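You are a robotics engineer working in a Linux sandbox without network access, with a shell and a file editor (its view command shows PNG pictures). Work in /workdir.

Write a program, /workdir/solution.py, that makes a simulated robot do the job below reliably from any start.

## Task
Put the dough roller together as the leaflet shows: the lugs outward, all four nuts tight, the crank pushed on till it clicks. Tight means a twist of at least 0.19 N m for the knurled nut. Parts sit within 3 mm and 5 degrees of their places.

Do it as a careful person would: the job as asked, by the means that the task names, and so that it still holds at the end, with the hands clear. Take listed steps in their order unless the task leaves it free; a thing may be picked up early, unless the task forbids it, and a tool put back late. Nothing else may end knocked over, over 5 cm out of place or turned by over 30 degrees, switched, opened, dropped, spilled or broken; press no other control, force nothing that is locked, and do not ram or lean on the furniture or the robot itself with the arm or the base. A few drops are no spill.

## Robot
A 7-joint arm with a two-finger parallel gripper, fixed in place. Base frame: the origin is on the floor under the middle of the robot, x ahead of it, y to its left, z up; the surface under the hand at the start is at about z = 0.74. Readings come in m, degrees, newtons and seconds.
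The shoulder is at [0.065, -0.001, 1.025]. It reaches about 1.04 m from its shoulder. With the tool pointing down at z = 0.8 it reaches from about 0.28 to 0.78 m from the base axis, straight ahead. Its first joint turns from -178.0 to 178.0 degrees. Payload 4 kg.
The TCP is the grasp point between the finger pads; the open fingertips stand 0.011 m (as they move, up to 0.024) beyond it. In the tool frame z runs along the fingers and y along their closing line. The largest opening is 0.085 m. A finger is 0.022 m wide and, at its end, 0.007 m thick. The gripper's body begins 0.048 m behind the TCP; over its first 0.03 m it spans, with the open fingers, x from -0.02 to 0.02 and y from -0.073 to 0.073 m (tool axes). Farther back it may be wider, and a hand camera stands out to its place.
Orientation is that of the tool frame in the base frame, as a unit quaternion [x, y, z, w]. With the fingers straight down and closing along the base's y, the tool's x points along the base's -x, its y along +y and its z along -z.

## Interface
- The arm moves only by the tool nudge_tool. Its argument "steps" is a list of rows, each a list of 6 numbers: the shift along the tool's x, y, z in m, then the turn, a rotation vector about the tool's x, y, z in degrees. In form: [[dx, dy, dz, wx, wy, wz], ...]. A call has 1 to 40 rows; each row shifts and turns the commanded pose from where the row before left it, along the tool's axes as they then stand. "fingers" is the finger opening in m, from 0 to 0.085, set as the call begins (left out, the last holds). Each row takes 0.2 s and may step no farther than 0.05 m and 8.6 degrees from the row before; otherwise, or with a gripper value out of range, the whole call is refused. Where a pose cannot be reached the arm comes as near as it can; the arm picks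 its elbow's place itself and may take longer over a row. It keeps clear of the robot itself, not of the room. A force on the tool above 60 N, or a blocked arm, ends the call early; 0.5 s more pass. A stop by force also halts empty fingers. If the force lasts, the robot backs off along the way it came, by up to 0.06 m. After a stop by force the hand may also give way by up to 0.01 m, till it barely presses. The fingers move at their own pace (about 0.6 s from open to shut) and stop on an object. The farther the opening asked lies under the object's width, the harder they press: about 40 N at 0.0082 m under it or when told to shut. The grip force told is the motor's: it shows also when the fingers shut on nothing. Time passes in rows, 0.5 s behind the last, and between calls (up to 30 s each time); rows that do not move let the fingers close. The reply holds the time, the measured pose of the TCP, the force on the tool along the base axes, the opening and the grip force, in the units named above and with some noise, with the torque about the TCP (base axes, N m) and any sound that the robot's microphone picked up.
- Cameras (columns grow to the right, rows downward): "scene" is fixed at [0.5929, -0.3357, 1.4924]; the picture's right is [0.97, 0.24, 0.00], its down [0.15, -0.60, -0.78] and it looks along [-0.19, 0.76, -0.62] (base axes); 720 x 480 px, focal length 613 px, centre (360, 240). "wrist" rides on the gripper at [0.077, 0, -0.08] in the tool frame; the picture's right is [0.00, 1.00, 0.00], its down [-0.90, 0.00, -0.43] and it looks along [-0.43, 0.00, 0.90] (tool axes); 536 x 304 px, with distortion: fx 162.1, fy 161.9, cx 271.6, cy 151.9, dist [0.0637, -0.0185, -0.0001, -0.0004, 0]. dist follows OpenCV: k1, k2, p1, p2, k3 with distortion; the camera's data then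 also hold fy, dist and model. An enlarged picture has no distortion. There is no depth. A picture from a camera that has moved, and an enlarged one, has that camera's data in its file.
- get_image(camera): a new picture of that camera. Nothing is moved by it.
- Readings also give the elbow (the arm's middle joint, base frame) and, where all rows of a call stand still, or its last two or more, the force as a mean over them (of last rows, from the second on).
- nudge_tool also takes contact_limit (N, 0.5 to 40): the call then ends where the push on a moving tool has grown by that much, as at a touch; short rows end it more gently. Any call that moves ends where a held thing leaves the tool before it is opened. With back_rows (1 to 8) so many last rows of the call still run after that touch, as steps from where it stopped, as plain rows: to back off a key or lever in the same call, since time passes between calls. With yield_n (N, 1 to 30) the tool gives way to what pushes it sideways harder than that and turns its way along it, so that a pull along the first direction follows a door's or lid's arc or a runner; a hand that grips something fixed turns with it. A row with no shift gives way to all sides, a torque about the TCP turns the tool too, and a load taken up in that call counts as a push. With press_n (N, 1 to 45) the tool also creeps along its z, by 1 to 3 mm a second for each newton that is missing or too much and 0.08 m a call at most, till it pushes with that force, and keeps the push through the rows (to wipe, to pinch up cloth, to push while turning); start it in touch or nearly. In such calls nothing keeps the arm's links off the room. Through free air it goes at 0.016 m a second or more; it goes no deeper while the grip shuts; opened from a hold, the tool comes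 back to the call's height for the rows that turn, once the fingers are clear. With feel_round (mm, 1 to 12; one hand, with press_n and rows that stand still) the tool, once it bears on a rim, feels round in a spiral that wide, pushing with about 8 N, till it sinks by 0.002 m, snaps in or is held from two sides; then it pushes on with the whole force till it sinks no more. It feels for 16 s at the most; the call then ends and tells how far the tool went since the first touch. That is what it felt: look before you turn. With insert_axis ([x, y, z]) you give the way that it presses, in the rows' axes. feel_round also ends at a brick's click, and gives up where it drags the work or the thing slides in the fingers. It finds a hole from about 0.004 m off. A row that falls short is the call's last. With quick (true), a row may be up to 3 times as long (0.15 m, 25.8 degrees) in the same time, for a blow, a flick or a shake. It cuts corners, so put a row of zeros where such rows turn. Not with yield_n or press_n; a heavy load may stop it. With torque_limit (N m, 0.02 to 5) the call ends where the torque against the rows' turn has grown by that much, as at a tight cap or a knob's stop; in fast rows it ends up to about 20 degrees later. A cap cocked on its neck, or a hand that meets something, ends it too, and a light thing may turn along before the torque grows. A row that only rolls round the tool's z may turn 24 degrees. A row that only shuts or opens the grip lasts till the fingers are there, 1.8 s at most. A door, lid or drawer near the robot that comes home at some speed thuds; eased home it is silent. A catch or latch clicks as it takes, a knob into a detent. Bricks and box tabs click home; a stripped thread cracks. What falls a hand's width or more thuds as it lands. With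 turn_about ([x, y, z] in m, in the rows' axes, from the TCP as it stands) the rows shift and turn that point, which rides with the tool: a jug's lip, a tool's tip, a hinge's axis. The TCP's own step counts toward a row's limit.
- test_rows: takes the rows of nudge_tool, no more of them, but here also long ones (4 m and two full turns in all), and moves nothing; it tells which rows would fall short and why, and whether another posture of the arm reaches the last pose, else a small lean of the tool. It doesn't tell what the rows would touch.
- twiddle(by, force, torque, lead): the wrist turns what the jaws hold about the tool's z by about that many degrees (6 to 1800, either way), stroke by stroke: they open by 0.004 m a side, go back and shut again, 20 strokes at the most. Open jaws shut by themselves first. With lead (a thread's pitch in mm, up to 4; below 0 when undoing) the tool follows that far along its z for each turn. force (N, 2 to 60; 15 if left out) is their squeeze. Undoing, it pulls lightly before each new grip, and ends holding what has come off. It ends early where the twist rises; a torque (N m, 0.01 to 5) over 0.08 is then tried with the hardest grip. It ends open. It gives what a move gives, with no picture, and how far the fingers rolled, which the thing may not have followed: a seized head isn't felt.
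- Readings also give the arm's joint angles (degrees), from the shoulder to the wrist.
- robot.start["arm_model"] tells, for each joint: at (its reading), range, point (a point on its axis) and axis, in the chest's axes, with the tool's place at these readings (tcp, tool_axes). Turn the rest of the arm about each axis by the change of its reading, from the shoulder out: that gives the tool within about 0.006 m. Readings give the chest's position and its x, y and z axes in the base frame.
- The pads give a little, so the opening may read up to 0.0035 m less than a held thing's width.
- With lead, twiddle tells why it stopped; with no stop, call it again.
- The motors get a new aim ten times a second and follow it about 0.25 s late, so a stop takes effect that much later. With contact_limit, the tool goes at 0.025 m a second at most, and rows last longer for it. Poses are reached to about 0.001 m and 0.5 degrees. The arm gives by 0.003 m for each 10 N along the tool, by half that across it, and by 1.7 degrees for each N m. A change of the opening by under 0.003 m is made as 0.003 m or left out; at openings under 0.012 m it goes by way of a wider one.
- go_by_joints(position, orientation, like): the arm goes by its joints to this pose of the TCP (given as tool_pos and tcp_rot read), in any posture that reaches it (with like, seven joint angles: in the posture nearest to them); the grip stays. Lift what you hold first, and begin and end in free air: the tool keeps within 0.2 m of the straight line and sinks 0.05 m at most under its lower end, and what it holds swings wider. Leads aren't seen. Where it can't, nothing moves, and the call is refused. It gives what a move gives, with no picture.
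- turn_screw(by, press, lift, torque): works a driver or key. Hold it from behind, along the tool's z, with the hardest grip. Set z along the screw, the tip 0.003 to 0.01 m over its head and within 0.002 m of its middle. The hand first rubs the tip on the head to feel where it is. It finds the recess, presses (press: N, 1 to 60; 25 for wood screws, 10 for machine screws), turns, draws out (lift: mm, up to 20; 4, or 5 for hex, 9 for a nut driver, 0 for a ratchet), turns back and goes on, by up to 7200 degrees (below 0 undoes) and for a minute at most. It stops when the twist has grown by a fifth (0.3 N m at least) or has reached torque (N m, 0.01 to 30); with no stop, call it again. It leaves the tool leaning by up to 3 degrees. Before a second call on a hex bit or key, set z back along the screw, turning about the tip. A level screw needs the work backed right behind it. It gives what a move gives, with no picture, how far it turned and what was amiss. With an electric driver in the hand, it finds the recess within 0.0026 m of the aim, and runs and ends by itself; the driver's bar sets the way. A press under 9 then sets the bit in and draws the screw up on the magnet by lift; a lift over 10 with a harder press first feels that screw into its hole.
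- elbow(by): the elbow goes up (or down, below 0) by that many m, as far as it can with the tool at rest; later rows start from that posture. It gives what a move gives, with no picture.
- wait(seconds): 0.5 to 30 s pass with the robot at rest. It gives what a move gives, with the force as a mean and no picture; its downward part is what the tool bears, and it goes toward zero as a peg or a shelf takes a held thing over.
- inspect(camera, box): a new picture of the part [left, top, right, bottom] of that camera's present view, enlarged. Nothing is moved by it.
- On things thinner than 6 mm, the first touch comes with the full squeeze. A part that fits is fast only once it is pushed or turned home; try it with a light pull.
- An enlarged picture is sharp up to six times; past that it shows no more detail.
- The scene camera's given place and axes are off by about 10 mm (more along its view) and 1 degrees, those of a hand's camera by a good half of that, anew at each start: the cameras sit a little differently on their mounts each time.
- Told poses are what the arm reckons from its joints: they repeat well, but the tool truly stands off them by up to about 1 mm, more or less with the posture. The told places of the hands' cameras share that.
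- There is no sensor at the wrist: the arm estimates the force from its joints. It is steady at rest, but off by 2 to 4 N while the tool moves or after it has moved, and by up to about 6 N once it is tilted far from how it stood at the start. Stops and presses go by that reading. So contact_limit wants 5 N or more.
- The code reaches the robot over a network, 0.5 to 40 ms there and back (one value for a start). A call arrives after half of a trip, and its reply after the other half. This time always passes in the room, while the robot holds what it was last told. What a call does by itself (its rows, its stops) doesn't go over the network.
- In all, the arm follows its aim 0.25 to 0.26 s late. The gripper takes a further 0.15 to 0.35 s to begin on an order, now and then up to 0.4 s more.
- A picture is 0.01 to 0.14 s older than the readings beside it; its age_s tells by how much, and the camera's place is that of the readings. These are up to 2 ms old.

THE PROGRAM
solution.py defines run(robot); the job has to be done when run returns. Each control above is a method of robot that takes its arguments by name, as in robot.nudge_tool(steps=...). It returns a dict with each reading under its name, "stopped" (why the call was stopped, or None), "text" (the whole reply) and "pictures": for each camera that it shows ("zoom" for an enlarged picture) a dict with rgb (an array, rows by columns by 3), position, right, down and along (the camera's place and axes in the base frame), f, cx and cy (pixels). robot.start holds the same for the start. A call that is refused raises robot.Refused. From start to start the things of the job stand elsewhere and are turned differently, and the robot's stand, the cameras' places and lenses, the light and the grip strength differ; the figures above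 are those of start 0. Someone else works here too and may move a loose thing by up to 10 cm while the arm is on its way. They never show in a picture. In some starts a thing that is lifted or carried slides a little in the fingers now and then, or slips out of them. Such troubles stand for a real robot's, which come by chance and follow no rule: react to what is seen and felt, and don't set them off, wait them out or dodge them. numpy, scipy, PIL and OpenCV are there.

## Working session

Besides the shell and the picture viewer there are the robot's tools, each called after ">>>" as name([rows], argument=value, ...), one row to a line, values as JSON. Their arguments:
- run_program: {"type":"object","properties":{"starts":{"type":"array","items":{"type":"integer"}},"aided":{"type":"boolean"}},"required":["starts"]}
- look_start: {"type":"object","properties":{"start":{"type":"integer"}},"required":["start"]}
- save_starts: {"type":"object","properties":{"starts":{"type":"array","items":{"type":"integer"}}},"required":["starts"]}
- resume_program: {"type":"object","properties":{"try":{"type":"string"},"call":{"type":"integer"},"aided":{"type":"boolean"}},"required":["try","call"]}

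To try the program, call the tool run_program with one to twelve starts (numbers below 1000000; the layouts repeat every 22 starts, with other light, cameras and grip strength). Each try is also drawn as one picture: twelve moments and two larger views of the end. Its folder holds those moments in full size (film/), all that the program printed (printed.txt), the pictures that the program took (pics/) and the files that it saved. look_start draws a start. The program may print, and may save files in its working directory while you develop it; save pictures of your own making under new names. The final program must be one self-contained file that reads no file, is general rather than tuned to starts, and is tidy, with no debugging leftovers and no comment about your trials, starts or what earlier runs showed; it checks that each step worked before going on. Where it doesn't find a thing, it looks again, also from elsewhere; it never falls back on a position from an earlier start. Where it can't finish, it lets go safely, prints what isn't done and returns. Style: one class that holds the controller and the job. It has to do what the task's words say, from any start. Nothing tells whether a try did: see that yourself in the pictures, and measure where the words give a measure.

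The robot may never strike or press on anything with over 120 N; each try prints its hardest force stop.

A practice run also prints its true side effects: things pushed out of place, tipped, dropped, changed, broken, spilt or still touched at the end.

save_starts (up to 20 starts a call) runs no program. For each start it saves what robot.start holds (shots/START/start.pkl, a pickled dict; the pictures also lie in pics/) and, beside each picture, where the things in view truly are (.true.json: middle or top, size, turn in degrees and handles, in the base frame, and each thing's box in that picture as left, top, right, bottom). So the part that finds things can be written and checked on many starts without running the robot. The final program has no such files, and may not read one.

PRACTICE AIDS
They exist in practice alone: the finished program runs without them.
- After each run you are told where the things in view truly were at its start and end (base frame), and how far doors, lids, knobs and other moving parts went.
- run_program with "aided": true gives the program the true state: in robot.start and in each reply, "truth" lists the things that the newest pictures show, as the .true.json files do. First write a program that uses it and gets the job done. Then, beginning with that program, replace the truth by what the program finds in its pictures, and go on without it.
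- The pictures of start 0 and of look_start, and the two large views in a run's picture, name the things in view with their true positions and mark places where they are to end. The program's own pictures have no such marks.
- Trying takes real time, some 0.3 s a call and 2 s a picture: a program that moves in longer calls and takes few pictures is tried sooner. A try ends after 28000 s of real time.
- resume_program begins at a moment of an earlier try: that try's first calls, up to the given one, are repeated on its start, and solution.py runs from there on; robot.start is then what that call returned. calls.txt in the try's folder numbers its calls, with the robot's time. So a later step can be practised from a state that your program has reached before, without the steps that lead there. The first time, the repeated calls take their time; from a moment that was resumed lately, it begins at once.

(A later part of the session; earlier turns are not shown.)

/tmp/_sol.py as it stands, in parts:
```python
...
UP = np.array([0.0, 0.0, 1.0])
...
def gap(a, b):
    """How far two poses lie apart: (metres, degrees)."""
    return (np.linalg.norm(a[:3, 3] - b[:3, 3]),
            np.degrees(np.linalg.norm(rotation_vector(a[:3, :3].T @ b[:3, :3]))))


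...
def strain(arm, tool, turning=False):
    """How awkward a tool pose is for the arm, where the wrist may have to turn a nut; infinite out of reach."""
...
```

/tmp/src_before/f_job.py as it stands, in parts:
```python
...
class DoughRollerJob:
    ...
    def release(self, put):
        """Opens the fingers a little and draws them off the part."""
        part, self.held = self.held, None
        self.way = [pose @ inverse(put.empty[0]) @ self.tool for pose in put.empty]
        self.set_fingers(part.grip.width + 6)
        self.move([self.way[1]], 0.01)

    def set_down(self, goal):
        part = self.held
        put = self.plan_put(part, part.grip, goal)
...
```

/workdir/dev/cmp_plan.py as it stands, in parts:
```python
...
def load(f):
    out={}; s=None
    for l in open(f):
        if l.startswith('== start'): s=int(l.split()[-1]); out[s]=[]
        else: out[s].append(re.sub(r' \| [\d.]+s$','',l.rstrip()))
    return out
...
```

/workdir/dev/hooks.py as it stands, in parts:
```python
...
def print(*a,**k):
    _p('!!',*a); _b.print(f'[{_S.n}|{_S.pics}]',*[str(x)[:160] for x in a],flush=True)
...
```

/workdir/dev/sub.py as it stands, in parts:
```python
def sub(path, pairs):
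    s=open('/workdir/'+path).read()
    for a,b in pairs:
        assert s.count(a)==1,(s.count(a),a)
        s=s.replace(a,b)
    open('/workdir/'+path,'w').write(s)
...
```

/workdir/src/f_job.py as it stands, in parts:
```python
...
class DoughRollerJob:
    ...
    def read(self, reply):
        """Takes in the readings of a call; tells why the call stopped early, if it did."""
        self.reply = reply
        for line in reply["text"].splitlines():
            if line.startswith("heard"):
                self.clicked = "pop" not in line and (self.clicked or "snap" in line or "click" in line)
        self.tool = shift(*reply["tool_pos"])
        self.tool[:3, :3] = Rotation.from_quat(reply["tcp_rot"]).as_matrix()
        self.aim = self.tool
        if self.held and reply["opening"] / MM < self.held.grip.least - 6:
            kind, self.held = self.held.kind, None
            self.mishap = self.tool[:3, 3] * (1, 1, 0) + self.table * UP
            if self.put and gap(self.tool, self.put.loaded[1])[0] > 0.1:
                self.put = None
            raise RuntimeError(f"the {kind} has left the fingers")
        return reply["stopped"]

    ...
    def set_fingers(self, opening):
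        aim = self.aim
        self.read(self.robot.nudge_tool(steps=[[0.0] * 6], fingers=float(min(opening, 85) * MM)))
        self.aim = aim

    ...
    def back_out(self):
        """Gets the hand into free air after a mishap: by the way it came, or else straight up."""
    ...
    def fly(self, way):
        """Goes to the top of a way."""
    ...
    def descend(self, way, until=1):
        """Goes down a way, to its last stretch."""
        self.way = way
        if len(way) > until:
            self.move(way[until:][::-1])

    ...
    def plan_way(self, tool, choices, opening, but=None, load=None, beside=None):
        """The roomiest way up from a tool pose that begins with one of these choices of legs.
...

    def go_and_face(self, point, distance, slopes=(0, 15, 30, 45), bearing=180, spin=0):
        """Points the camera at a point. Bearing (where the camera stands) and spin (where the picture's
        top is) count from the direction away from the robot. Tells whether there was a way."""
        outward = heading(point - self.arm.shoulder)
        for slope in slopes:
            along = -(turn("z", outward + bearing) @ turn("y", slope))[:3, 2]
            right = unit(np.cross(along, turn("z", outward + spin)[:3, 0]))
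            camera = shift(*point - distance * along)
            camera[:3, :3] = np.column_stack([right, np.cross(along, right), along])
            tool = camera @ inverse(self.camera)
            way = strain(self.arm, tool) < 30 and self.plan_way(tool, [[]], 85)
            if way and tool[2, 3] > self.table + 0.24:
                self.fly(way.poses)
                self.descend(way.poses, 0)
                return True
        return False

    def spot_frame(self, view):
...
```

```bash
cd /workdir && cat dev/hooks.py; cat dev/t_stations.py; cat dev/sub.py
```

```text
# ================================================================ development hooks (never in the final program)
import time as _time, pickle as _pickle
from PIL import Image as _Image
_KIND={'brass bush':'bush','spacer block':'spacer','pressure block':'pressure block','knurled nut':'nut','bearing bridge':'bridge','crank':'crank','driving roller':'driving roller','idle roller':'idle roller'}
_S=Record(n=0,pics=0,job=None,truth=[],depth=0,fits=[])
import builtins as _b
_LOG=[None]
def _p(*a):
    if _LOG[0] is None: _LOG[0]=open('log.txt','w')
    _b.print(f'[{_S.n:3d}|{_S.pics:3d}]'+' '*_S.depth,*a,flush=True,file=_LOG[0])
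def print(*a,**k):
    _p('!!',*a); _b.print(f'[{_S.n}|{_S.pics}]',*[str(x)[:160] for x in a],flush=True)
def _r(v,k=1): return np.round(np.asarray(v,float),k).tolist()
def _inframe(pose):
    r=inverse(_S.job.frame.pose)@pose
    return f'{_r(r[:3,3]*1000)} yaw {heading(r[:3,0]):.1f} tilt {angle_between(r[:3,2],UP):.1f}'
def _desc(tool):
    j=posture(_S.job.arm,tool); z=_S.job.frame.pose[:3,:3].T@-tool[:3,2]
    return f"lean {angle_between(tool[:3,2],-UP):.0f}>{heading(z):.0f} j4 {j[3]:.0f} j7 {j[6]:.0f}"
def _overlay(view,items,name):
    im=view.rgb.copy()
    for sh,pose in items:
        b=view.blockers; view.blockers=[e for e in b if e[0] is not sh]
        e=visible_edges(sh,pose,view,300); view.blockers=b
        for p,o in zip(e.pixels,e.outline):
            cv2.circle(im,(int(round(p[0]*16)),int(round(p[1]*16))),12,(255,0,255) if o else (0,255,255),-1,cv2.LINE_AA,4)
    _Image.fromarray(im).save(f'o{_S.pics:03d}_{name}.jpg',quality=88)
class _Spy:
    def __init__(s,robot): s.r=robot; s.start=robot.start; s.Refused=robot.Refused
    def __getattr__(s,name):
        f=getattr(s.r,name)
        def call(**k):
            _S.n+=1
            try: r=f(**k)
            except Exception as e:
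                _p('REFUSED',name,e); raise
            if r.get('pictures'): _S.pics+=1
            if r.get('truth'): _S.truth=r['truth']
            o={a:b for a,b in k.items() if a not in('steps','position','orientation','like','camera','box')}
            odd=[l for l in r['text'].split('\n') if l.split(':')[0] not in ('clock','tool_pos','tcp_rot','wrist_force','mean force','torque','opening','grip_force','joint angles','elbow','chest position','chest axes',"joints allow a turn about the tool's z of") and l.strip() and not l.startswith('truth')]
            if name in('nudge_tool','go_by_joints','twiddle','wait') and (VERBOSE or r['stopped'] or name=='twiddle' or 'heard' in r['text'] or 'press_n' in o):
                _p('   .',name,len(k.get('steps',[])),{a:(_r(b,3)) for a,b in o.items()},'t',r['clock'],'F',r['wrist_force'],'T',r['torque'],'op',r['opening'],r['grip_force'],'j',_r(r['joint angles'],0),'|',' / '.join(odd).split('; the commanded')[0].replace('the force on the tool changed by as much as was asked','touch')[:300])
            return r
        return call
def _wrap(name,after=None,before=None):
    f=getattr(DoughRollerJob,name)
    def g(self,*a,**k):
        _S.job=self
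        if before: before(self,*a,**k)
        t=_time.process_time()
        r=f(self,*a,**k)
        _S.cpu=_time.process_time()-t
        if after: after(self,r,*a,**k)
        return r
    setattr(DoughRollerJob,name,g)
_fe=fit_edges
def fit_edges(*a,**k):
    r=_fe(*a,**k); _S.fit=r; _S.fits.append(r); _S.views=a[1]; return r
_fl=fit_lying
def fit_lying(*a,**k):
    r=_fl(*a,**k); _S.mark=r[1]; _S.__dict__.setdefault('lmarks',[]).append(round(r[1],2)); return r
_lo=locate
def locate(shape,views,*a,**k):
    r=_lo(shape,views,*a,**k); _S.__dict__.setdefault('marks',[]).append([round(q[1],2) for q in r[:3]]); _S.view=views[0]; return r
def _vs_truth(part):
    c=carry(part.pose,part.shape.middle)
    T=[t for t in _S.truth if _KIND.get(t['name'])==part.kind]
    if not T: return ''
    t=min(T,key=lambda t:np.linalg.norm(c-t['centre'])); return f"err {_r((c-t['centre'])*1000)} yaw {heading(part.pose[:3,0]):.1f} vs {t['yaw']} tilt {t['tilt']}"
def _cal(self,r,rough):
    _p('calibrated',len(_S.views),'views share',round(_S.fit[1],2),'frame',_r(self.frame.pose[:3,3],4),round(heading(self.frame.pose[:3,0]),2),'x',_r(_S.fit[0]*1000))
    for i,v in enumerate(_S.views): _overlay(v,[(self.frame.shape,self.frame.pose)],f'cal{i}')
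_wrap('calibrate',_cal)
def _id(self,r,kinds,middle,views):
    r=_S.added
    _p('recognise',len(views),kinds,_r(carry(inverse(self.frame.pose),middle)*1000,0),_S.marks,'->',r and (r.kind,_inframe(r.pose),_vs_truth(r)),f'{_S.cpu:.1f}s')
    if r and (OVERLAYS>1 or len(views)>1):
        for i,v in enumerate(views): _overlay(v,[(r.shape,r.pose)],f'id{i}')
_wrap('add',None,lambda self,part:setattr(_S,'added',part))
_wrap('recognise',_id,lambda *a:(setattr(_S,'marks',[]),setattr(_S,'added',None)))
_wrap('scan',lambda self,r:(_S.pre_scan!=len(self.loose) or self.missing()) and _p('scan',_S.pre_scan,'->',len(self.loose),'missing',self.missing()),lambda self:setattr(_S,'pre_scan',len(self.loose)))
_wrap('search',lambda self,r:_p('searched; unfound',self.unfound,[(t.kind,_inframe(t.pose)) for t in self.fixed if t.kind in ('cradle','leaflet')]),lambda self:_p('search',self.missing(),'mishap',self.mishap is not None and _r(carry(inverse(self.frame.pose),self.mishap)*1000,0)))
_wrap('set_down',lambda self,r,goals:_p('set down',_S.down.kind,_inframe(_S.down.pose),_desc(self.way[0]),'kept',any(p is _S.down for p in self.loose)),lambda self,goals:setattr(_S,'down',self.held))
def _ch(self,r,kind,seat):
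    _p('choose',kind,r and f"{'seat' if r.final else 'STAGE'} w{r.grip.width:.0f} cost {r.cost:.0f} at {_inframe(r.part.pose)} {_desc(r.pick.tool)}",f'{_S.cpu:.1f}s')
_wrap('choose',_ch)
def _sl(self,r,part):
    _p('sight_lying',r,_S.lmarks,_inframe(part.pose),_vs_truth(part)); _overlay(_S.views[0],[(part.shape,part.pose)],'lying')
_wrap('sight_lying',_sl,lambda *a:setattr(_S,'lmarks',[]))
def _sh(self,r,*a):
    pose=r.tool@inverse(self.held.grip.pose); d=inverse(self.held.grip.pose)@_S.pre_grip; m=carry(inverse(self.held.grip.pose),self.held.shape.middle)-carry(inverse(_S.pre_grip),self.held.shape.middle)
    _p('sight_held share',round(_S.fits[0][1],2),round(max(f[1] for f in _S.fits),2),_S.fits[0][2],'moved',_r(m*1000,1),round(np.degrees(rotation_vector(d)[1]),1),f'{_S.cpu:.1f}s',_inframe(pose),_vs_truth(Record(kind=self.held.kind,shape=self.held.shape,pose=pose)))
    if not a: _overlay(r,[(self.held.shape,pose)],'held')
def _shb(self,*a): _S.pre_grip=self.held.grip.pose; _S.fits=[]
_wrap('sight_held',_sh,_shb)
def _ss(self,r,kind,put):
    if r[1]: _p('WRONG WAY')
    r=r[0]
    _p('sight_seated',kind,[round(float(f[1]),2) for f in _S.fits[1:]][:8],r and (_r(self.frame.pose[:3,:3].T@(r.pose[:3,3]-put.goal.seat[:3,3])*1000,2),round(colour_match(r.shape,r.pose,_S.views[0]),2),_vs_truth(r)))
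    _overlay(_S.views[0],[(shape_of(kind),r.pose if r else put.goal.seat)],'seated')
_wrap('sight_seated',_ss,lambda *a:setattr(_S,'fits',[]))
_wrap('bed_roller',lambda self,r,put:_p('bedded off',_r(self.frame.pose[:3,:3].T@(self.tool[:3,3]-put.tool[:3,3])*1000,2)))
def _sf(self,r,view):
    _p('sight_frame share',round(_S.fit[1],2),_S.fit[2],'x',_r(_S.fit[0]*1000,2))
    if self.held: _overlay(view,[(self.frame.shape,r),(self.held.shape,view.tool@inverse(self.held.grip.pose))],'frame')
_wrap('sight_frame',_sf)
_wrap('settle',lambda self,r,pose,back:_p('settled',_r(self.frame.pose[:3,:3].T@(self.tool[:3,3]-pose[:3,3])*1000,2),round(gap(self.tool,pose)[1],2),_desc(pose)))
_wrap('short_of',lambda self,r,put:_S.__dict__.get('last_short')!=_S.n and (setattr(_S,'last_short',_S.n) or 1) and _p('short',round(r*1000,2),'off',_r(self.frame.pose[:3,:3].T@(self.tool[:3,3]-put.tool[:3,3])*1000,2),'F',_r(self.frame.pose[:3,:3].T@self.reply['wrist_force'])))
_wrap('fit',lambda self,r,kind,*a:_p('== fitted',kind,'clock',self.reply['clock']))
_S.states={}
def _pic(self,view,points=None):
    _S.states[_S.pics]=dict(pose=view.pose,tool=view.tool,opening=round(self.held.grip.width if self.held else self.reply['opening']/MM),table_colour=self.table_colour,table=self.table,
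        fixed=[(t.kind,t.pose) for t in self.fixed],loose=[(t.kind,t.pose) for t in self.loose],held=self.held and (self.held.kind,self.held.grip.pose,self.held.grip.width))
_wrap('picture',_pic)
_wrap('recognise',lambda self,r,*a:_S.states[_S.pics].update(call=('recognise',a[:2],len(a[2]))))
_wrap('sight_lying',None,lambda self,part:setattr(_S,'pre',(part.kind,part.pose)))
_wrap('sight_lying',lambda self,r,part:_S.states[_S.pics].update(call=('lying',_S.pre)))
_wrap('move',lambda self,r,poses,*a,**k:VERBOSE and len(a) and a[0]==0.002 and _p('  miss',_r(self.frame.pose[:3,:3].T@(self.tool[:3,3]-poses[-1][:3,3])*1000,2),round(gap(self.tool,poses[-1])[1],2)))
_run=run
def run(robot):
    t=_time.time()
    try: _run(_Spy(robot))
    except Exception as e:
        import traceback; _p(traceback.format_exc()); print('CRASH',repr(e),traceback.extract_tb(e.__traceback__)[-1][1:3])
    finally: _pickle.dump(_S.states,open('states.pkl','wb')); print('END wall',round(_time.time()-t),'cpu',round(_time.process_time()),'fitted',len([t for t in _S.job.fixed if t.kind in STEPS]),'clock',_S.job.reply['clock'])

def _odd(r): return ' / '.join(l for l in r['text'].split('\n') if l.split(':')[0] not in ('clock','tool_pos','tcp_rot','wrist_force','mean force','torque','opening','grip_force','joint angles','elbow','chest position','chest axes',"joints allow a turn about the tool's z of") and l.strip() and not l.startswith('truth'))
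def _show(j,tag):
    F=inverse(j.frame.pose); t=F@j.tool; r=j.reply
    _p('X',tag,'t',r['clock'],'pos',np.round(t[:3,3]*1000,2).tolist(),'yaw',round(heading(t[:3,1]),1),'lean',round(angle_between(t[:3,2],-UP),2),'F',np.round(F[:3,:3]@r['wrist_force'],1).tolist(),'T',r['torque'],'op',r['opening'],'|',_odd(r)[:300])
def _truth(j,name):
    r=j.robot.get_image(camera='wrist')
    for t in r.get('truth',[]):
        if name in t['name']: _p('X   truth',t['name'],np.round(carry(inverse(j.frame.pose),t['centre'])*1000,1).tolist(),t['yaw'],t['tilt'])
import sys; args=sys.argv[1:]; sys.argv=sys.argv[:1]
from t_plan import *
for s in map(int,args):
    job=layout(s); got=[]
    job.fly=lambda way:got.append(way); job.descend=lambda *a:None
    print('== layout',s)
    for spin in (0,80,-80):
        row=[]
        for st in carry(job.frame.pose,[(x,y,0) for x,y in STATIONS]):
            ok=job.go_and_face(st,0.42,spin=spin)
            if len(args)==1: print(spin,np.round(st[:2],2),ok and (np.round(got[-1][-1][:3,3],2).tolist(),np.round(posture(job.arm,got[-1][-1])).tolist()))
            row.append('#' if ok else '.')
        if len(args)>1: print(''.join(row),end=' ')
    print()
def sub(path, pairs):
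    s=open('/workdir/'+path).read()
    for a,b in pairs:
        assert s.count(a)==1,(s.count(a),a)
        s=s.replace(a,b)
    open('/workdir/'+path,'w').write(s)
def cut(path, a, b, new):
    """replaces from a up to (not including) b"""
    s=open('/workdir/'+path).read()
    assert s.count(a)==1,(s.count(a),a)
    i=s.index(a); j=s.index(b,i+1) if b else len(s)
    open('/workdir/'+path,'w').write(s[:i]+new+s[j:])
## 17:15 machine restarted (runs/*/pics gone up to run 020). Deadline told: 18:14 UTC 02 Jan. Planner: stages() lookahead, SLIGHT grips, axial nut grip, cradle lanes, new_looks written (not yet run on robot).
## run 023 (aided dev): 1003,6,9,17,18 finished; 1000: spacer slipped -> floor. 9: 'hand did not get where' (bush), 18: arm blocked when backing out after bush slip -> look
```

```bash
cd /workdir && cat src/e_plan.py && python3 - <<'E'
import pickle,glob,numpy as np
for f in sorted(glob.glob('runs/02[3]*/states.pkl')+glob.glob('runs/01[89]*/states.pkl')):
    S=pickle.load(open(f,'rb'))
    r=sorted(round(float(np.hypot(s['tool'][0,3]-0.065,s['tool'][1,3])),3) for s in S.values())
    print(f,r[:8])
E
```

```text
# ---------------------------------------------------------------- the arm

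def measure_arm(start):
    """The arm's shoulder, its three lengths, and its joint limits less a margin."""
    model = start["arm_model"]
    points = np.array(model["point"] + [model["tcp"]]) + start["chest position"]
    upper, fore, hand = np.linalg.norm(np.diff(points[1::2], axis=0), axis=1)
    limits = np.array(model["range"]) + np.array([8, 6, 6, 6, 6, 5, 12])[:, None] * (1, -1)
    return Record(shoulder=np.r_[points[0, :2], points[1, 2]], upper=upper, fore=fore, hand=hand, limits=limits)


def posture(arm, tool):
    """The joint angles that reach a tool pose with the elbow up, or None."""
    way = tool[:3, 3] - arm.hand * tool[:3, 2] - arm.shoulder
    span = np.linalg.norm(way)
    cosine = (span ** 2 - arm.upper ** 2 - arm.fore ** 2) / (2 * arm.upper * arm.fore)
    if abs(cosine) >= 1 or np.hypot(*way[:2]) < 0.19:
        return None
    bend = np.arccos(cosine)
    pitch = np.arccos(way[2] / span) - np.arctan2(arm.fore * np.sin(bend), arm.upper + arm.fore * cosine)
    swing, pitch, bend = heading(way), np.degrees(pitch), np.degrees(bend)
    rest = (turn("z", swing) @ turn("y", pitch + bend))[:3, :3].T @ tool[:3, :3]
    side, fold, roll = heading(rest[:, 2]), angle_between(rest[:, 2], UP), heading(rest[2] * (1, -1, 0))
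    if abs(side) > 90:
        side, fold, roll = side + 180, -fold, roll + 180
    joints = wrap(np.array([swing, pitch, 0, bend, -side, fold, -roll]))
    return joints if ((joints > arm.limits[:, 0]) & (joints < arm.limits[:, 1])).all() else None


def tool_at(arm, joints):
    """The tool pose at these joint angles."""
    pose = shift(*arm.shoulder)
    for (twist_by, fold_by), length in zip(np.reshape(joints[:6], (3, 2)) * [(1, 1), (-1, 1), (-1, 1)],
                                           (arm.upper, arm.fore, arm.hand)):
        pose = pose @ turn("z", twist_by) @ turn("y", fold_by) @ shift(z=length)
    return pose @ turn("z", 180 - joints[6])


def strain(arm, tool, turning=False):
    """How awkward a tool pose is for the arm, where the wrist may have to turn a nut; infinite out of reach."""
    joints = posture(arm, tool)
    if joints is None:
        return np.inf
    roll = 0.1 * abs(joints[6] - 80) if turning else 0.03 * abs(joints[6])
    return (0.15 * angle_between(tool[:3, 2], -UP) + roll + 0.6 * max(0, 35 - joints[3])
            + 0.4 * max(0, 20 - abs(joints[5])))


def link_points(arm, tool, joints):
    """Points along the middle of the wrist and the forearm."""
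    wrist = tool[:3, 3] - arm.hand * tool[:3, 2]
    elbow = arm.shoulder + arm.upper * (turn("z", joints[0]) @ turn("y", joints[1]))[:3, 2]
    return np.vstack([wrist + 0.03 * tool[:3, 2], np.linspace(wrist, elbow, 10)])


def way_up(arm, tool, legs, top):
    """Tool poses along these legs and then up to the height top, keeping within reach; or None."""
    poses = [tool]
    for leg in legs:
        poses.append(shift(*leg) @ poses[-1])
    if any(posture(arm, pose) is None for pose in poses):
        return None
    while poses[-1][2, 3] < top - MM:
        raised = shift(z=min(0.03, top - poses[-1][2, 3])) @ poses[-1]
        outward = unit((raised[:3, 3] - arm.hand * raised[:3, 2] - arm.shoulder) * (1, 1, 0))
        for step in np.r_[0:-0.05:-0.004, 0.004:0.03:0.004]:
            joints = posture(arm, shift(*outward * step) @ raised)
            if joints is not None and joints[3] > 20:
                break
        else:
            return None
        poses.append(shift(*outward * step) @ raised)
    return poses


def room_along(arm, poses, bodies, obstacles, enough):
    """The least distance of the forearm and of bodies that ride on the tool from the obstacles."""
    least = enough
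    for a, b in zip(poses[:1] + poses, poses):
        for tool, (shape, pose) in product(between(a, b, 0.008), bodies):
            least = clearance(shape, tool @ pose, obstacles, least)
            if least <= 0:
                return least
    for tool in poses:
        points = link_points(arm, tool, posture(arm, tool))
        for shape, pose in obstacles:
            if shape.radius > 0.15:
                least = min(least, distances(shape, carry(inverse(pose), points)).min() - 0.05)
    return least


def wriggle(arm, part, grip, obstacles):
    """Short legs along the roomiest way by which the hand, with or without a part, gets up out of a tight place."""
    tool, hand = part.pose @ grip.pose, hand_shape(round(grip.width + 6))
    across = unit(tool[:3, 1] * (1, 1, 0))
    steps = np.array([0.009 * across, 0.009 * np.cross(UP, across), 0.006 * UP])
    heap, seen = [(-6, 0, [(0, 0, 0)])], set()
    while heap and len(seen) < 3000:
        worst, _, cells = heappop(heap)
        if cells[-1][2] >= 24:
            return list(np.diff(cells, axis=0) @ steps)
        for move in product((0, -1, 1), (0, -1, 1), (1, 0)):
            cell = tuple(np.add(cells[-1], move))
            if cell[2] and cell not in seen:
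                seen.add(cell)
                moved = shift(*cell @ steps)
                joints = posture(arm, moved @ tool)
                if (joints is not None and joints[3] > 15
                        and clearance(hand, moved @ tool, [(part.shape, part.pose)], MM) > 0.5 * MM):
                    room = int(min(clearance(hand, moved @ tool, obstacles, 6.5 * MM),
                                   clearance(part.shape, moved @ part.pose, obstacles, 6.5 * MM) + MM) / MM)
                    if room >= 2:
                        heappush(heap, (max(worst, -room), -cell[2], cells + [cell]))
    return None


# ---------------------------------------------------------------- grips, seats and rests

def grip_lines(kind):
    """Where a part can be pinched: (middle and closing line as a pose's origin and y, width in mm,
    how far the fingertips go past the middle in mm, cost, whether the part can be fitted so)."""
    def at(x, y, z):
        return shift(x * MM, y * MM, z * MM)

    along_x, along_z = turn("z", 90), turn("x", 90)
    if kind in BLOCKS:
        height, lug_low, lug_high = BLOCKS[kind]
        lug = (lug_low + lug_high) / 2
        return [(at(8.9, 0, lug) @ along_x, 44.2, 6, 0, True), (at(27.2, 0, lug), 14.9, 4.5, 14, True),
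                (at(31, 0, lug), 14.9, 4.5, 30, True),
                (at(0, 0, height / 2), 36, 6, 8, False), (at(0, 0, height / 2) @ along_z, height, 6, 8, False)]
    if kind in ROLLERS:
        return [(at(-2, 0, 0) @ turn("x", spin), 44, 6.5, 0, True) for spin in np.arange(0, 180, 5.625)]
    if kind == "nut":
        return [(at(0, 0, 10.4) @ turn("z", spin), 26.2, 4.3, 0, True) for spin in range(0, 180, 15)] + [
            (at(0, 0, 8) @ along_z, 16, 3, 8, False)]
    if kind == "bridge":
        return [(at(0, y, 6) @ along_x, 22, 1.5, abs(y) / 6, abs(y) < 30) for y in (0, -24, 24, -36, 36)] + [
            (at(0, 0, 6) @ along_z, 12, 4.5, 0, False)]
    return [(at(21.6, 33, 0) @ along_x, 8.1, 8, 3, False), (at(21.6, 33, 0) @ along_z, 12.4, 7, 3, False)] + [
        (at(*middle, 0) @ turn("x", spin), 24.1, 8, cost, cost < 5 and spin == 0)
        for middle, cost in (((4.5, 0), 0), ((1.5, 0), 2), ((45, 65.8), 10)) for spin in range(0, 180, 30)]


def rise_for(width, tool, table):
    """How far the tool has to rise to keep the fingertips off the table, shut on this width or just off it;
    infinite if that is too far, or the tool too flat."""
    if tool[2, 2] > -0.2:
        return np.inf
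    rise = table + 2 * MM - min(lowest(hand_shape(round(width + slack)), tool) for slack in (0, 6))
    return np.inf if rise > 9 * MM else max(0, rise)


def loose_lines(kind, pose):
    """Level lines across a small part however it lies, in the form of grip_lines; it turns as the fingers close."""
    shape, lines = shape_of(kind), []
    for yaw in range(0, 180, 10):
        line = inverse(pose) @ shift(*carry(pose, shape.middle)) @ turn("z", yaw)
        across = carry(inverse(line), shape.vertices)[:, 1]
        if np.ptp(across) < 62 * MM:
            lines.append((line @ shift(y=(across.min() + across.max()) / 2), np.ptp(across) / MM, 4, 25, None))
    return lines


def grips_for(kind, pose, table, askew=False, anyhow=False):
    """The grips on a lying part that keep the fingertips off the table; pose is the tool's in the part.

    anyhow adds loose and shallow ones, and some off the pads' middle; least is the narrowest hold they may end in.
    """
    found, shape = [], shape_of(kind)
    lines = grip_lines(kind) + (loose_lines(kind, pose) if anyhow else [])
    thinnest = min(line[1] for line in lines)
    for (line, width, beyond, cost, fits), flip, pitch in product(lines, (0, 180), range(0, 360, 5)):
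        aimed = pose @ line @ turn("x", flip) @ turn("y", pitch)
        slant = 0 if kind in ROLLERS else abs(aimed[2, 1])
        if aimed[2, 2] > -0.42 or slant > (0.75 if askew else 0.2):
            continue
        up = unit(UP - aimed[2, 1] * aimed[:3, 1])
        for aside, less in product((0, -7, 7), (0, 3)) if anyhow else [(0, 0)]:
            tool = aimed @ shift(aside * MM, 0, (beyond - less - 11 - finger_rise(width)) * MM)
            rise = rise_for(width, tool, table) / up[2]
            if rise > (9 - less) * MM:
                continue
            held = inverse(pose) @ shift(*up * rise) @ tool
            skew = angle_between(held[:3, 2], -UP) if kind == "nut" else 0
            unseen = max(0, -carry(inverse(held), shape.middle)[0])
            found.append(Record(pose=held, width=width, least=thinnest if fits is None else width,
                                cost=cost + 30 * slant + abs(aside) + 2 * less + (rise + 0.8 * unseen) / MM,
                                fits=fits and skew < 11, skew=skew))
    return found


def seats_for(kind):
    """For each part of a kind its seat in the frame, and its way in (backward from the seat, in mm)."""
    sides = [shift(-CHEEK * MM) @ turn("z", 180), shift(CHEEK * MM)]
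    if kind == "nut":
        return [(side @ shift(0, y * MM, 0.168), (0, 0, 18)) for side in sides for y in (-STUD, STUD)]
    if kind == "crank":
        return [(shift((SHAFT_END - BORE) * MM, 0, 0.090), (BORE + 4, 0, 0))]
    height, entry = {"bush": (70, 90), "driving roller": (90, 78), "spacer": (90, 70), "idle roller": (136, 32),
                     "pressure block": (136, 27), "bridge": (POST_TOP, 30)}[kind]
    return [(side @ shift(z=height * MM), (0, 0, entry)) for side in ([np.eye(4)] if kind in ROLLERS else sides)]


def twins(kind):
    """The turns of a part in its seat that come to the same."""
    axis, step = {"nut": ("z", 15), "bridge": ("z", 180), "crank": ("x", 10), "driving roller": ("x", 22.5),
                  "idle roller": ("x", 22.5)}.get(kind, ("z", 360))
    return [turn(axis, angle) for angle in np.arange(0, 360, step)]


def grounded(shape, pose):
    """The pose, turned like this one, in which a shape stands on the origin."""
    return shift(*-carry(pose, shape.middle)[:2], -lowest(shape, pose)) @ pose


def rests(kind):
    """The ways in which a part can lie on the table, the upright one first."""
    if kind in BLOCKS:
        turns = [np.eye(4), turn("x", 90), turn("x", -90), turn("y", -90), turn("x", 180)]
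    elif kind in ROLLERS:
        turns = [turn("y", 1.3)]
    else:
        turns = [turn("x", angle) for angle in {"nut": (0, 90, 180), "bridge": (0, 90), "crank": (0, 180)}[kind]]
    return [grounded(shape_of(kind), pose) for pose in turns]


def lying_poses(kind, spot, table, level):
    """Poses in which a part may lie at a spot: upright, in its other rests, or askew on something."""
    shape = shape_of(kind)
    lying = [shift(z=CRADLE_AXIS * MM)] * (kind in ROLLERS) + rests(kind)
    yaws = range(0, 360, 4 if kind in ROLLERS else 9)
    poses = [shift(*spot[:2], table) @ turn("z", yaw) @ rest for rest in lying[:1 if level else None]
             for yaw in ([0] if kind == "nut" and abs(rest[2, 2]) > 0.9 else yaws)]
    if level:
        return poses
    if kind in ROLLERS:
        turns = [turn("z", yaw) @ turn("y", tilt) for yaw in yaws for tilt in (-24, -12, 0, 12, 24)]
    else:
        vectors = Rotation.random(400 if kind == "nut" else 3000, 0).as_rotvec()
        turns = [twist(np.r_[0, 0, 0, vector]) for vector in vectors]
    return poses + [shift(*spot) @ turned @ shift(*-shape.middle) for turned in turns]
runs/018_start12/states.pkl [0.296, 0.297, 0.297, 0.369, 0.369, 0.371, 0.401, 0.402]
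runs/018_start13/states.pkl [0.237, 0.238, 0.316, 0.316, 0.325, 0.325, 0.325, 0.325]
runs/018_start14/states.pkl [0.354, 0.354, 0.354, 0.359, 0.359, 0.359, 0.398, 0.399]
runs/018_start18/states.pkl [0.343, 0.349, 0.349, 0.419, 0.42, 0.42, 0.421, 0.445]
runs/018_start8/states.pkl [0.316, 0.316, 0.319, 0.319, 0.321, 0.322, 0.322, 0.322]
runs/018_start9/states.pkl [0.291, 0.291, 0.291, 0.307, 0.308, 0.308, 0.308, 0.31]
runs/019_start15/states.pkl [0.309, 0.31, 0.31, 0.31, 0.343, 0.343, 0.343, 0.348]
runs/019_start16/states.pkl [0.314, 0.314, 0.315, 0.327, 0.327, 0.327, 0.349, 0.349]
runs/019_start17/states.pkl [0.338, 0.34, 0.34, 0.34, 0.34, 0.341, 0.341, 0.342]
runs/019_start18/states.pkl [0.34, 0.343, 0.345, 0.394, 0.406, 0.407, 0.407, 0.412]
runs/019_start19/states.pkl [0.338, 0.338, 0.339, 0.417, 0.417, 0.418, 0.418, 0.42]
runs/019_start6/states.pkl [0.296, 0.298, 0.299, 0.299, 0.333, 0.334, 0.34, 0.344]
runs/023_start1000/states.pkl [0.211, 0.211, 0.249, 0.249, 0.25, 0.25, 0.311, 0.311]
runs/023_start1003/states.pkl [0.236, 0.236, 0.316, 0.317, 0.324, 0.324, 0.324, 0.324]
runs/023_start17/states.pkl [0.337, 0.34, 0.34, 0.34, 0.341, 0.341, 0.383, 0.383]
runs/023_start18/states.pkl [0.328, 0.329, 0.341, 0.344, 0.344, 0.399, 0.415, 0.416]
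runs/023_start6/states.pkl [0.298, 0.298, 0.298, 0.299, 0.333, 0.335, 0.34, 0.343]
runs/023_start9/states.pkl [0.291, 0.291, 0.291, 0.308, 0.308, 0.309, 0.309, 0.31]
```

```bash
cd /workdir && cat src/b_geom.py; cat dev/t_plan.py
```

```text
# ---------------------------------------------------------------- poses

def shift(x=0.0, y=0.0, z=0.0):
    pose = np.eye(4)
    pose[:3, 3] = x, y, z
    return pose


def turn(axis, degrees):
    i, j = {"x": (1, 2), "y": (2, 0), "z": (0, 1)}[axis]
    c, s = np.cos(np.radians(degrees)), np.sin(np.radians(degrees))
    pose = np.eye(4)
    pose[i, i], pose[i, j], pose[j, i], pose[j, j] = c, -s, s, c
    return pose


def twist(vector):
    """The pose of a shift and a rotation vector (radians)."""
    pose = shift(*vector[:3])
    pose[:3, :3] = cv2.Rodrigues(np.array(vector[3:], float))[0]
    return pose


def inverse(pose):
    back = np.eye(4)
    back[:3, :3] = pose[:3, :3].T
    back[:3, 3] = -pose[:3, :3].T @ pose[:3, 3]
    return back


def carry(pose, points):
    return np.asarray(points, float) @ pose[:3, :3].T + pose[:3, 3]


def rotation_vector(matrix):
    return cv2.Rodrigues(matrix[:3, :3])[0][:, 0]


def gap(a, b):
    """How far two poses lie apart: (metres, degrees)."""
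    return (np.linalg.norm(a[:3, 3] - b[:3, 3]),
            np.degrees(np.linalg.norm(rotation_vector(a[:3, :3].T @ b[:3, :3]))))


def wrap(degrees):
    return (degrees + 180.0) % 360.0 - 180.0


def heading(vector):
    return np.degrees(np.arctan2(vector[1], vector[0]))


def angle_between(a, b):
    return np.degrees(np.arccos(np.clip(np.dot(a, b), -1, 1)))


def unit(vector):
    return np.asarray(vector, float) / np.linalg.norm(vector)


def blend(a, b, share):
    """The pose that lies this share of the way from a to b."""
    pose = twist(np.r_[0, 0, 0, rotation_vector(b[:3, :3] @ a[:3, :3].T) * share]) @ a
    pose[:3, 3] = a[:3, 3] + (b[:3, 3] - a[:3, 3]) * share
    return pose


def between(a, b, step, degrees=6.0):
    """Poses in even steps from a (left out) to b."""
    distance, angle = gap(a, b)
    count = int(max(1, np.ceil(distance / step), np.ceil(angle / degrees)))
    return [blend(a, b, k / count) for k in range(1, count + 1)]


# ---------------------------------------------------------------- solids (given in mm)

def box(xs, ys, zs, bevel=0.0):
    corners = np.array(list(product(sorted(xs), sorted(ys), sorted(zs))), float)
    if not bevel:
        return corners
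    inward = np.sign(corners.mean(0) - corners) * bevel
    return np.vstack([corners + inward * (1 - np.eye(3)[axis]) for axis in range(3)])


def lathe(profile, axis, at=(0.0, 0.0), sides=32):
    """A turned solid; profile holds (place along the axis, radius)."""
    angle = (np.arange(sides) + 0.5) * 2 * np.pi / sides
    grow = 3 / (2 + np.cos(np.pi / sides))
    points = np.vstack([np.c_[np.full(sides, float(along)), at[0] + grow * radius * np.cos(angle),
                              at[1] + grow * radius * np.sin(angle)] for along, radius in profile])
    return points if axis == "x" else points[:, [1, 2, 0]]


def slab(outline, xs):
    """An outline in y and z, drawn out along x."""
    return np.array([(x, y, z) for x in xs for y, z in outline], float)


def rim(x, y, z, radius, up):
    """The edge of a round hole in a level face."""
    angle = np.linspace(0, 2 * np.pi, 17)
    points = np.c_[x + radius * np.cos(angle), y + radius * np.sin(angle), np.full(17, z)]
    points[:, :2] += (points[:, :2] - (x, y)) * 0.02
    return [(a, b, (0, 0, up)) for a, b in zip(points, points[1:])]


def facets(points):
    """The planes of a convex solid, and its edges with the normals of their two faces."""
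    hull = ConvexHull(points)
    planes = hull.equations
    edges = []
    for i, (corners, others) in enumerate(zip(hull.simplices, hull.neighbors)):
        for k, j in enumerate(others):
            if i < j and planes[i, :3] @ planes[j, :3] < 0.99999:
                a, b = points[np.delete(corners, k)]
                edges.append((a, b, planes[i, :3], planes[j, :3]))
    return planes[np.unique(planes.round(6), axis=0, return_index=True)[1]], edges


def make_shape(solids, colours=("black",), lines=(), hollow=None, spacing=1.5, inset=1.2):
    """A shape from convex solids; the last colour named goes for the remaining ones.

    lines are further edges on its faces; hollow tells which points are cut away; inset is how far
    inside its outline it shows its own colour.
    """
    planes, rows = [], []
    found = [facets(np.asarray(points, float) * MM) for points in solids]
    drawn = [(np.array(a) * MM, np.array(b) * MM, np.array(n, float), np.array(n, float))
             for a, b, n in lines]
    for owner, (faces, edges) in enumerate(found + [(None, drawn)]):
        if faces is not None:
            planes.append(faces)
        for a, b, first, second in edges:
            length = np.linalg.norm(b - a)
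            count = max(1, round(length / (spacing * MM)))
            kind = 2 if faces is None else int(first @ second < 0.68)
            rest = np.r_[(b - a) / length, first, second, kind, owner, length / count]
            rows += [np.r_[a + (b - a) * (k + 0.5) / count, rest] for k in range(count)]
    rows = np.array(rows)
    shape = Record(planes=np.vstack(planes), corners=[np.asarray(p, float) * MM for p in solids],
                   first=np.cumsum([0] + [len(p) for p in planes[:-1]]), inset=inset * MM)
    buried = distances(shape, rows[:, :3]) < 0.02 * MM
    buried &= rows[:, 13:14] != np.arange(len(solids))
    keep = ~buried.any(1)
    if hollow:
        keep &= ~hollow(rows[:, :3] / MM)
    rows = rows[keep | (rows[:, 12] == 2)]
    shape.points, shape.tangents = rows[:, :3], rows[:, 3:6]
    shape.left, shape.right = rows[:, 6:9], rows[:, 9:12]
    shape.sharp, shape.lengths = rows[:, 12] > 0, rows[:, 14]
    shape.tints = [colours[min(k, len(colours) - 1)] for k in range(len(solids) + 1)]
    shape.colours = np.array([COLOURS.index(name) for name in shape.tints])[rows[:, 13].astype(int)]
    shape.vertices = corners = np.vstack(shape.corners)
    shape.low, shape.high = corners.min(0), corners.max(0)
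    shape.middle = (shape.low + shape.high) / 2
    shape.radius = np.linalg.norm(corners - shape.middle, axis=1).max()
    probes = np.vstack([corners, shape.points])
    shape.probes = probes[np.unique((probes / (3 * MM)).round(), axis=0, return_index=True)[1]]
    return shape


def distances(shape, points):
    """For each point and solid, how far the point lies outside of the solid's planes."""
    return np.maximum.reduceat(points @ shape.planes[:, :3].T + shape.planes[:, 3], shape.first, 1)


def hidden(shape, points, eye):
    """Which points the shape hides from the eye (all in the shape's frame)."""
    start = points @ shape.planes[:, :3].T + shape.planes[:, 3] + 0.05 * MM
    slope = shape.planes[:, :3] @ eye + shape.planes[:, 3] + 0.05 * MM - start
    slope[slope == 0] = 1e-12
    cross = -start / slope
    enter = np.maximum.reduceat(np.where(slope < 0, cross, 0.0), shape.first, 1)
    leave = np.minimum.reduceat(np.where(slope > 0, cross, 1.0), shape.first, 1)
    return (np.maximum(enter, 0) < np.minimum(leave, 1)).any(1)


def lowest(shape, pose):
    return (shape.vertices @ pose[2, :3]).min() + pose[2, 3]


def clearance(shape, pose, others, enough=0.02):
    """The least distance between a shape and other (shape, pose) pairs, up to enough."""
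    least = enough
    for other, place in others:
        relative = inverse(place) @ pose
        if np.linalg.norm(carry(relative, shape.middle) - other.middle) > shape.radius + other.radius + least:
            continue
        for points, solid in ((carry(relative, shape.probes), other),
                              (carry(inverse(relative), other.probes), shape)):
            points = points[((points > solid.low - least) & (points < solid.high + least)).all(1)]
            if len(points):
                least = min(least, distances(solid, points).min())
        if least <= 0:
            break
    return least
"""offline planning over the saved layouts, from the truth"""
import sys,time,pickle; sys.path.insert(0,'/workdir/dev')
from lib import *
globals().update(load_src())
F=pickle.load(open('dev/frames.pkl','rb'))
KIND={'brass bush':'bush','spacer block':'spacer','pressure block':'pressure block','knurled nut':'nut','bearing bridge':'bridge','crank':'crank','driving roller':'driving roller','idle roller':'idle roller','roller cradle':'cradle'}
def true_pose(t):
    k=KIND[t['name']]; c=t['centre']; y=t['yaw']
    if k in BLOCKS: return shift(c[0],c[1],.74)@turn('z',y)@shift(-.009)
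    if k in ('nut','bridge','cradle'): return shift(c[0],c[1],.74)@turn('z',y)
    if k in ROLLERS: return shift(c[0],c[1],.774)@turn('z',y+90)@shift(-.019*(k=='driving roller'))
    return shift(c[0],c[1],.752)@turn('z',y-90)@shift(*-shape_of('crank').middle)
def describe(job,tool):
    j=posture(job.arm,tool); z=job.frame.pose[:3,:3].T@-tool[:3,2]
    return f"lean {angle_between(tool[:3,2],-UP):.0f}->{heading(z):.0f} j4 {j[3]:.0f} j7 {j[6]:.0f}"
class Fake: pass
def layout(s):
    r=Fake(); r.start=pickle.load(open(f'shots/{s}/start.pkl','rb'))
    job=DoughRollerJob(r)
    P=F[s].copy(); P=shift(*P[:2,3],.74)@turn('z',45*round(heading(P[:3,0])/45))
    job.frame=thing('frame',P); job.fixed=[job.frame,thing('leaflet',P@shift(-.28,.2))]
    job.ground=list(carry(P,job.frame.shape.vertices)[:,:2])
    T={}
    for c in ('scene','wrist'):
        for t in json.load(open(f'shots/{s}/pics/000_{c}.true.json'))['things']: T[tuple(np.round(t['centre'],3))]=t
    for t in T.values():
        k=KIND[t['name']]
        if k=='cradle': continue
        job.loose.append(thing(k,true_pose(t))); job.ground.append(np.array(t['centre'][:2]))
        if k=='driving roller': job.fixed.append(thing('cradle',true_pose(t)@shift(0,.045,-.034)))
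    return job
def upto(job,kind,n=0):
    """everything before the nth part of this kind is fitted"""
    for k in STEPS:
        for i,(pose,entry) in enumerate(seats_for(k)):
            if k==kind and i==n: return job.seat_goal(k,pose,entry)
            job.fixed.append(thing(k,job.frame.pose@pose))
        job.loose=[p for p in job.loose if p.kind!=k]
def play(s,only=STEPS):
    job=layout(s); P=job.frame.pose
    print('== start',s)
    for kind in STEPS:
        for pose,entry in seats_for(kind):
            place=P@pose
            seat=job.seat_goal(kind,pose,entry)
            if kind not in only: job.loose=[p for p in job.loose if p.kind!=kind]
            for it in range(4):
                if not any(p.kind==kind for p in job.loose): break
                t0=time.time(); plan=job.choose(kind,seat)
                if plan is None: print(f'  {kind}: NO PLAN {time.time()-t0:.1f}s',[(carry(inverse(P),p.pose[:3,3])[:2].round(3),np.hypot(*(p.pose[:2,3]-(.06,0))).round(2)) for p in job.loose if p.kind==kind]); break
                put=job.plan_put(plan.part,plan.grip,plan.goal)
                print(f"  {kind:15s} {'seat ' if plan.final else 'STAGE'} w{plan.grip.width:.0f} cost {plan.cost:.0f} | pick r{np.hypot(*(plan.part.pose[:2,3]-(.06,0))):.2f} {describe(job,plan.pick.tool)} c{plan.pick.cost:.0f} | put {describe(job,put.tool)} c{put.cost:.0f} | {time.time()-t0:.1f}s",flush=True)
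                plan.part.pose=put.place; plan.part.regrips+=1
                if plan.final:
                    job.loose=[p for p in job.loose if p is not plan.part]; break
            job.fixed.append(thing(kind,place))
if __name__=='__main__' and len(sys.argv)>1:
    only=[a for a in sys.argv[1:] if not a.isdigit()] or STEPS
    for s in [int(a) for a in sys.argv[1:] if a.isdigit()]: play(s,only)
```

```bash
cd /workdir && grep -n -i "REFUSED\|!!" runs/023_start9/log.txt | cut -c1-330 | head -40; cat runs/023_start9/printed.txt | head -30
```

```text
35:[ 91| 42] REFUSED go_by_joints it found no way there; nothing moved
36:[ 93| 42] REFUSED go_by_joints it found no way there; nothing moved
37:[ 94| 42] REFUSED go_by_joints it found no way there; nothing moved
38:[ 95| 42] REFUSED go_by_joints it found no way there; nothing moved
39:[ 97| 42] REFUSED go_by_joints it found no way there; nothing moved
40:[ 99| 42] REFUSED go_by_joints it found no way there; nothing moved
41:[100| 42] REFUSED go_by_joints it found no way there; nothing moved
42:[102| 42] REFUSED go_by_joints it found no way there; nothing moved
43:[104| 42] !! bush: the hand did not get where it was to go (None)
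44:[105| 42] !! backing out: the hand did not get where it was to go (None)
45:[106| 42] !! backing out: the hand did not get where it was to go (None)
65:[248| 86] REFUSED go_by_joints it found no way there; nothing moved
66:[250| 86] REFUSED go_by_joints it found no way there; nothing moved
67:[251| 86] REFUSED go_by_joints it found no way there; nothing moved
68:[252| 86] REFUSED go_by_joints it found no way there; nothing moved
69:[254| 86] REFUSED go_by_joints it found no way there; nothing moved
70:[256| 86] REFUSED go_by_joints it found no way there; nothing moved
71:[257| 86] REFUSED go_by_joints it found no way there; nothing moved
72:[259| 86] REFUSED go_by_joints it found no way there; nothing moved
73:[261| 86] !! bush: the hand did not get where it was to go (None)
74:[262| 86] !! backing out: the hand did not get where it was to go (None)
75:[263| 86] !! backing out: the hand did not get where it was to go (None)
129:[493|152] REFUSED go_by_joints it found no way there; nothing moved
130:[494|152] REFUSED go_by_joints it found no way there; nothing moved
219:[625|181] !! idle roller: the idle roller did not go in
255:[683|193] !! pressure block: the pressure block has left the fingers
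289:[767|214] !! bridge: the bridge has left the fingers
450:[977|257] !! The dough roller is put together.
451:[978|257] !! END wall 2087 cpu 135 fitted 15 clock 2522.8
[104|42] bush: the hand did not get where it was to go (None)
[105|42] backing out: the hand did not get where it was to go (None)
[106|42] backing out: the hand did not get where it was to go (None)
[261|86] bush: the hand did not get where it was to go (None)
[262|86] backing out: the hand did not get where it was to go (None)
[263|86] backing out: the hand did not get where it was to go (None)
[625|181] idle roller: the idle roller did not go in
[683|193] pressure block: the pressure block has left the fingers
[767|214] bridge: the bridge has left the fingers
[977|257] The dough roller is put together.
[978|257] END wall 2087 cpu 135 fitted 15 clock 2522.8
```

```bash
cd /workdir && cp -r src dev/old/src_before_025 && python3 - <<'E'
import sys; sys.path.insert(0,'dev')
from sub import *
sub('src/f_job.py',[
('''            kind, self.held = self.held.kind, None
            self.mishap = self.tool[:3, 3] * (1, 1, 0) + self.table * UP
            if self.put and gap(self.tool, self.put.loaded[1])[0] > 0.1:
                self.put = None
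            raise RuntimeError(f"the {kind} has left the fingers")
''','''            part, self.held = self.held, None
            self.mishap = self.tool[:3, 3] * (1, 1, 0) + self.table * UP
            if self.put and gap(self.tool, self.put.loaded[1])[0] > 0.1:
                self.put = None
            self.set_fingers(part.grip.width)
            raise RuntimeError(f"the {part.kind} has left the fingers")
'''),
('slopes=(0, 15, 30, 45), bearing=180, spin=0):','slopes=(0, 15, 30, 45, -15, -30), bearing=180, spin=0):'),
('''top is) count from the direction away from the robot. Tells whether there was a way."""''','''top is) count from the direction away from the robot. Tells whether it got there."""'''),
('''            way = strain(self.arm, tool) < 30 and self.plan_way(tool, [[]], 85)
            if way and tool[2, 3] > self.table + 0.24:
                self.fly(way.poses)
                self.descend(way.poses, 0)
                return True
        return False
''','''            free = tool[2, 3] > self.table + 0.24 and np.linalg.norm(tool[:2, 3] - self.arm.shoulder[:2]) > 0.26
            way = free and strain(self.arm, tool) < 30 and self.plan_way(tool, [[]], 85)
            if way:
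                try:
                    self.fly(way.poses)
                    self.descend(way.poses, 0)
                    return True
                except (RuntimeError, self.robot.Refused) as trouble:
                    print(f"looking: {trouble}")
                    self.back_out()
        return False
'''),
])
E
cd /workdir && OMP_NUM_THREADS=1 timeout 500 python3 dev/t_stations.py $(seq 0 21) | paste - - 
```

```text
== layout 0	######## ######## ######## 
== layout 1	######## ######## ######## 
== layout 2	######## ######## ######## 
== layout 3	######## ######## ######## 
== layout 4	######## ######## ######## 
== layout 5	######## ######## ######## 
== layout 6	######## ######## ######## 
== layout 7	######## ######## ######## 
== layout 8	######## ######## ######## 
== layout 9	######## ######## ######## 
== layout 10	######## ######## ######## 
== layout 11	######## ######## ######## 
== layout 12	######## ######## ######## 
== layout 13	######## ######## ######## 
== layout 14	######## ######## ######## 
== layout 15	######## ######## ######## 
== layout 16	######## ######## ######## 
== layout 17	######## ######## ######## 
== layout 18	######## ######## ######## 
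== layout 19	######## ######## ######## Traceback (most recent call last):
  File "/workdir/dev/t_stations.py", line 4, in <module>
    job=layout(s); got=[]
  File "/workdir/dev/t_plan.py", line 20, in layout
    P=F[s].copy(); P=shift(*P[:2,3],.74)@turn('z',45*round(heading(P[:3,0])/45))
      ~^^^
KeyError: 20
```

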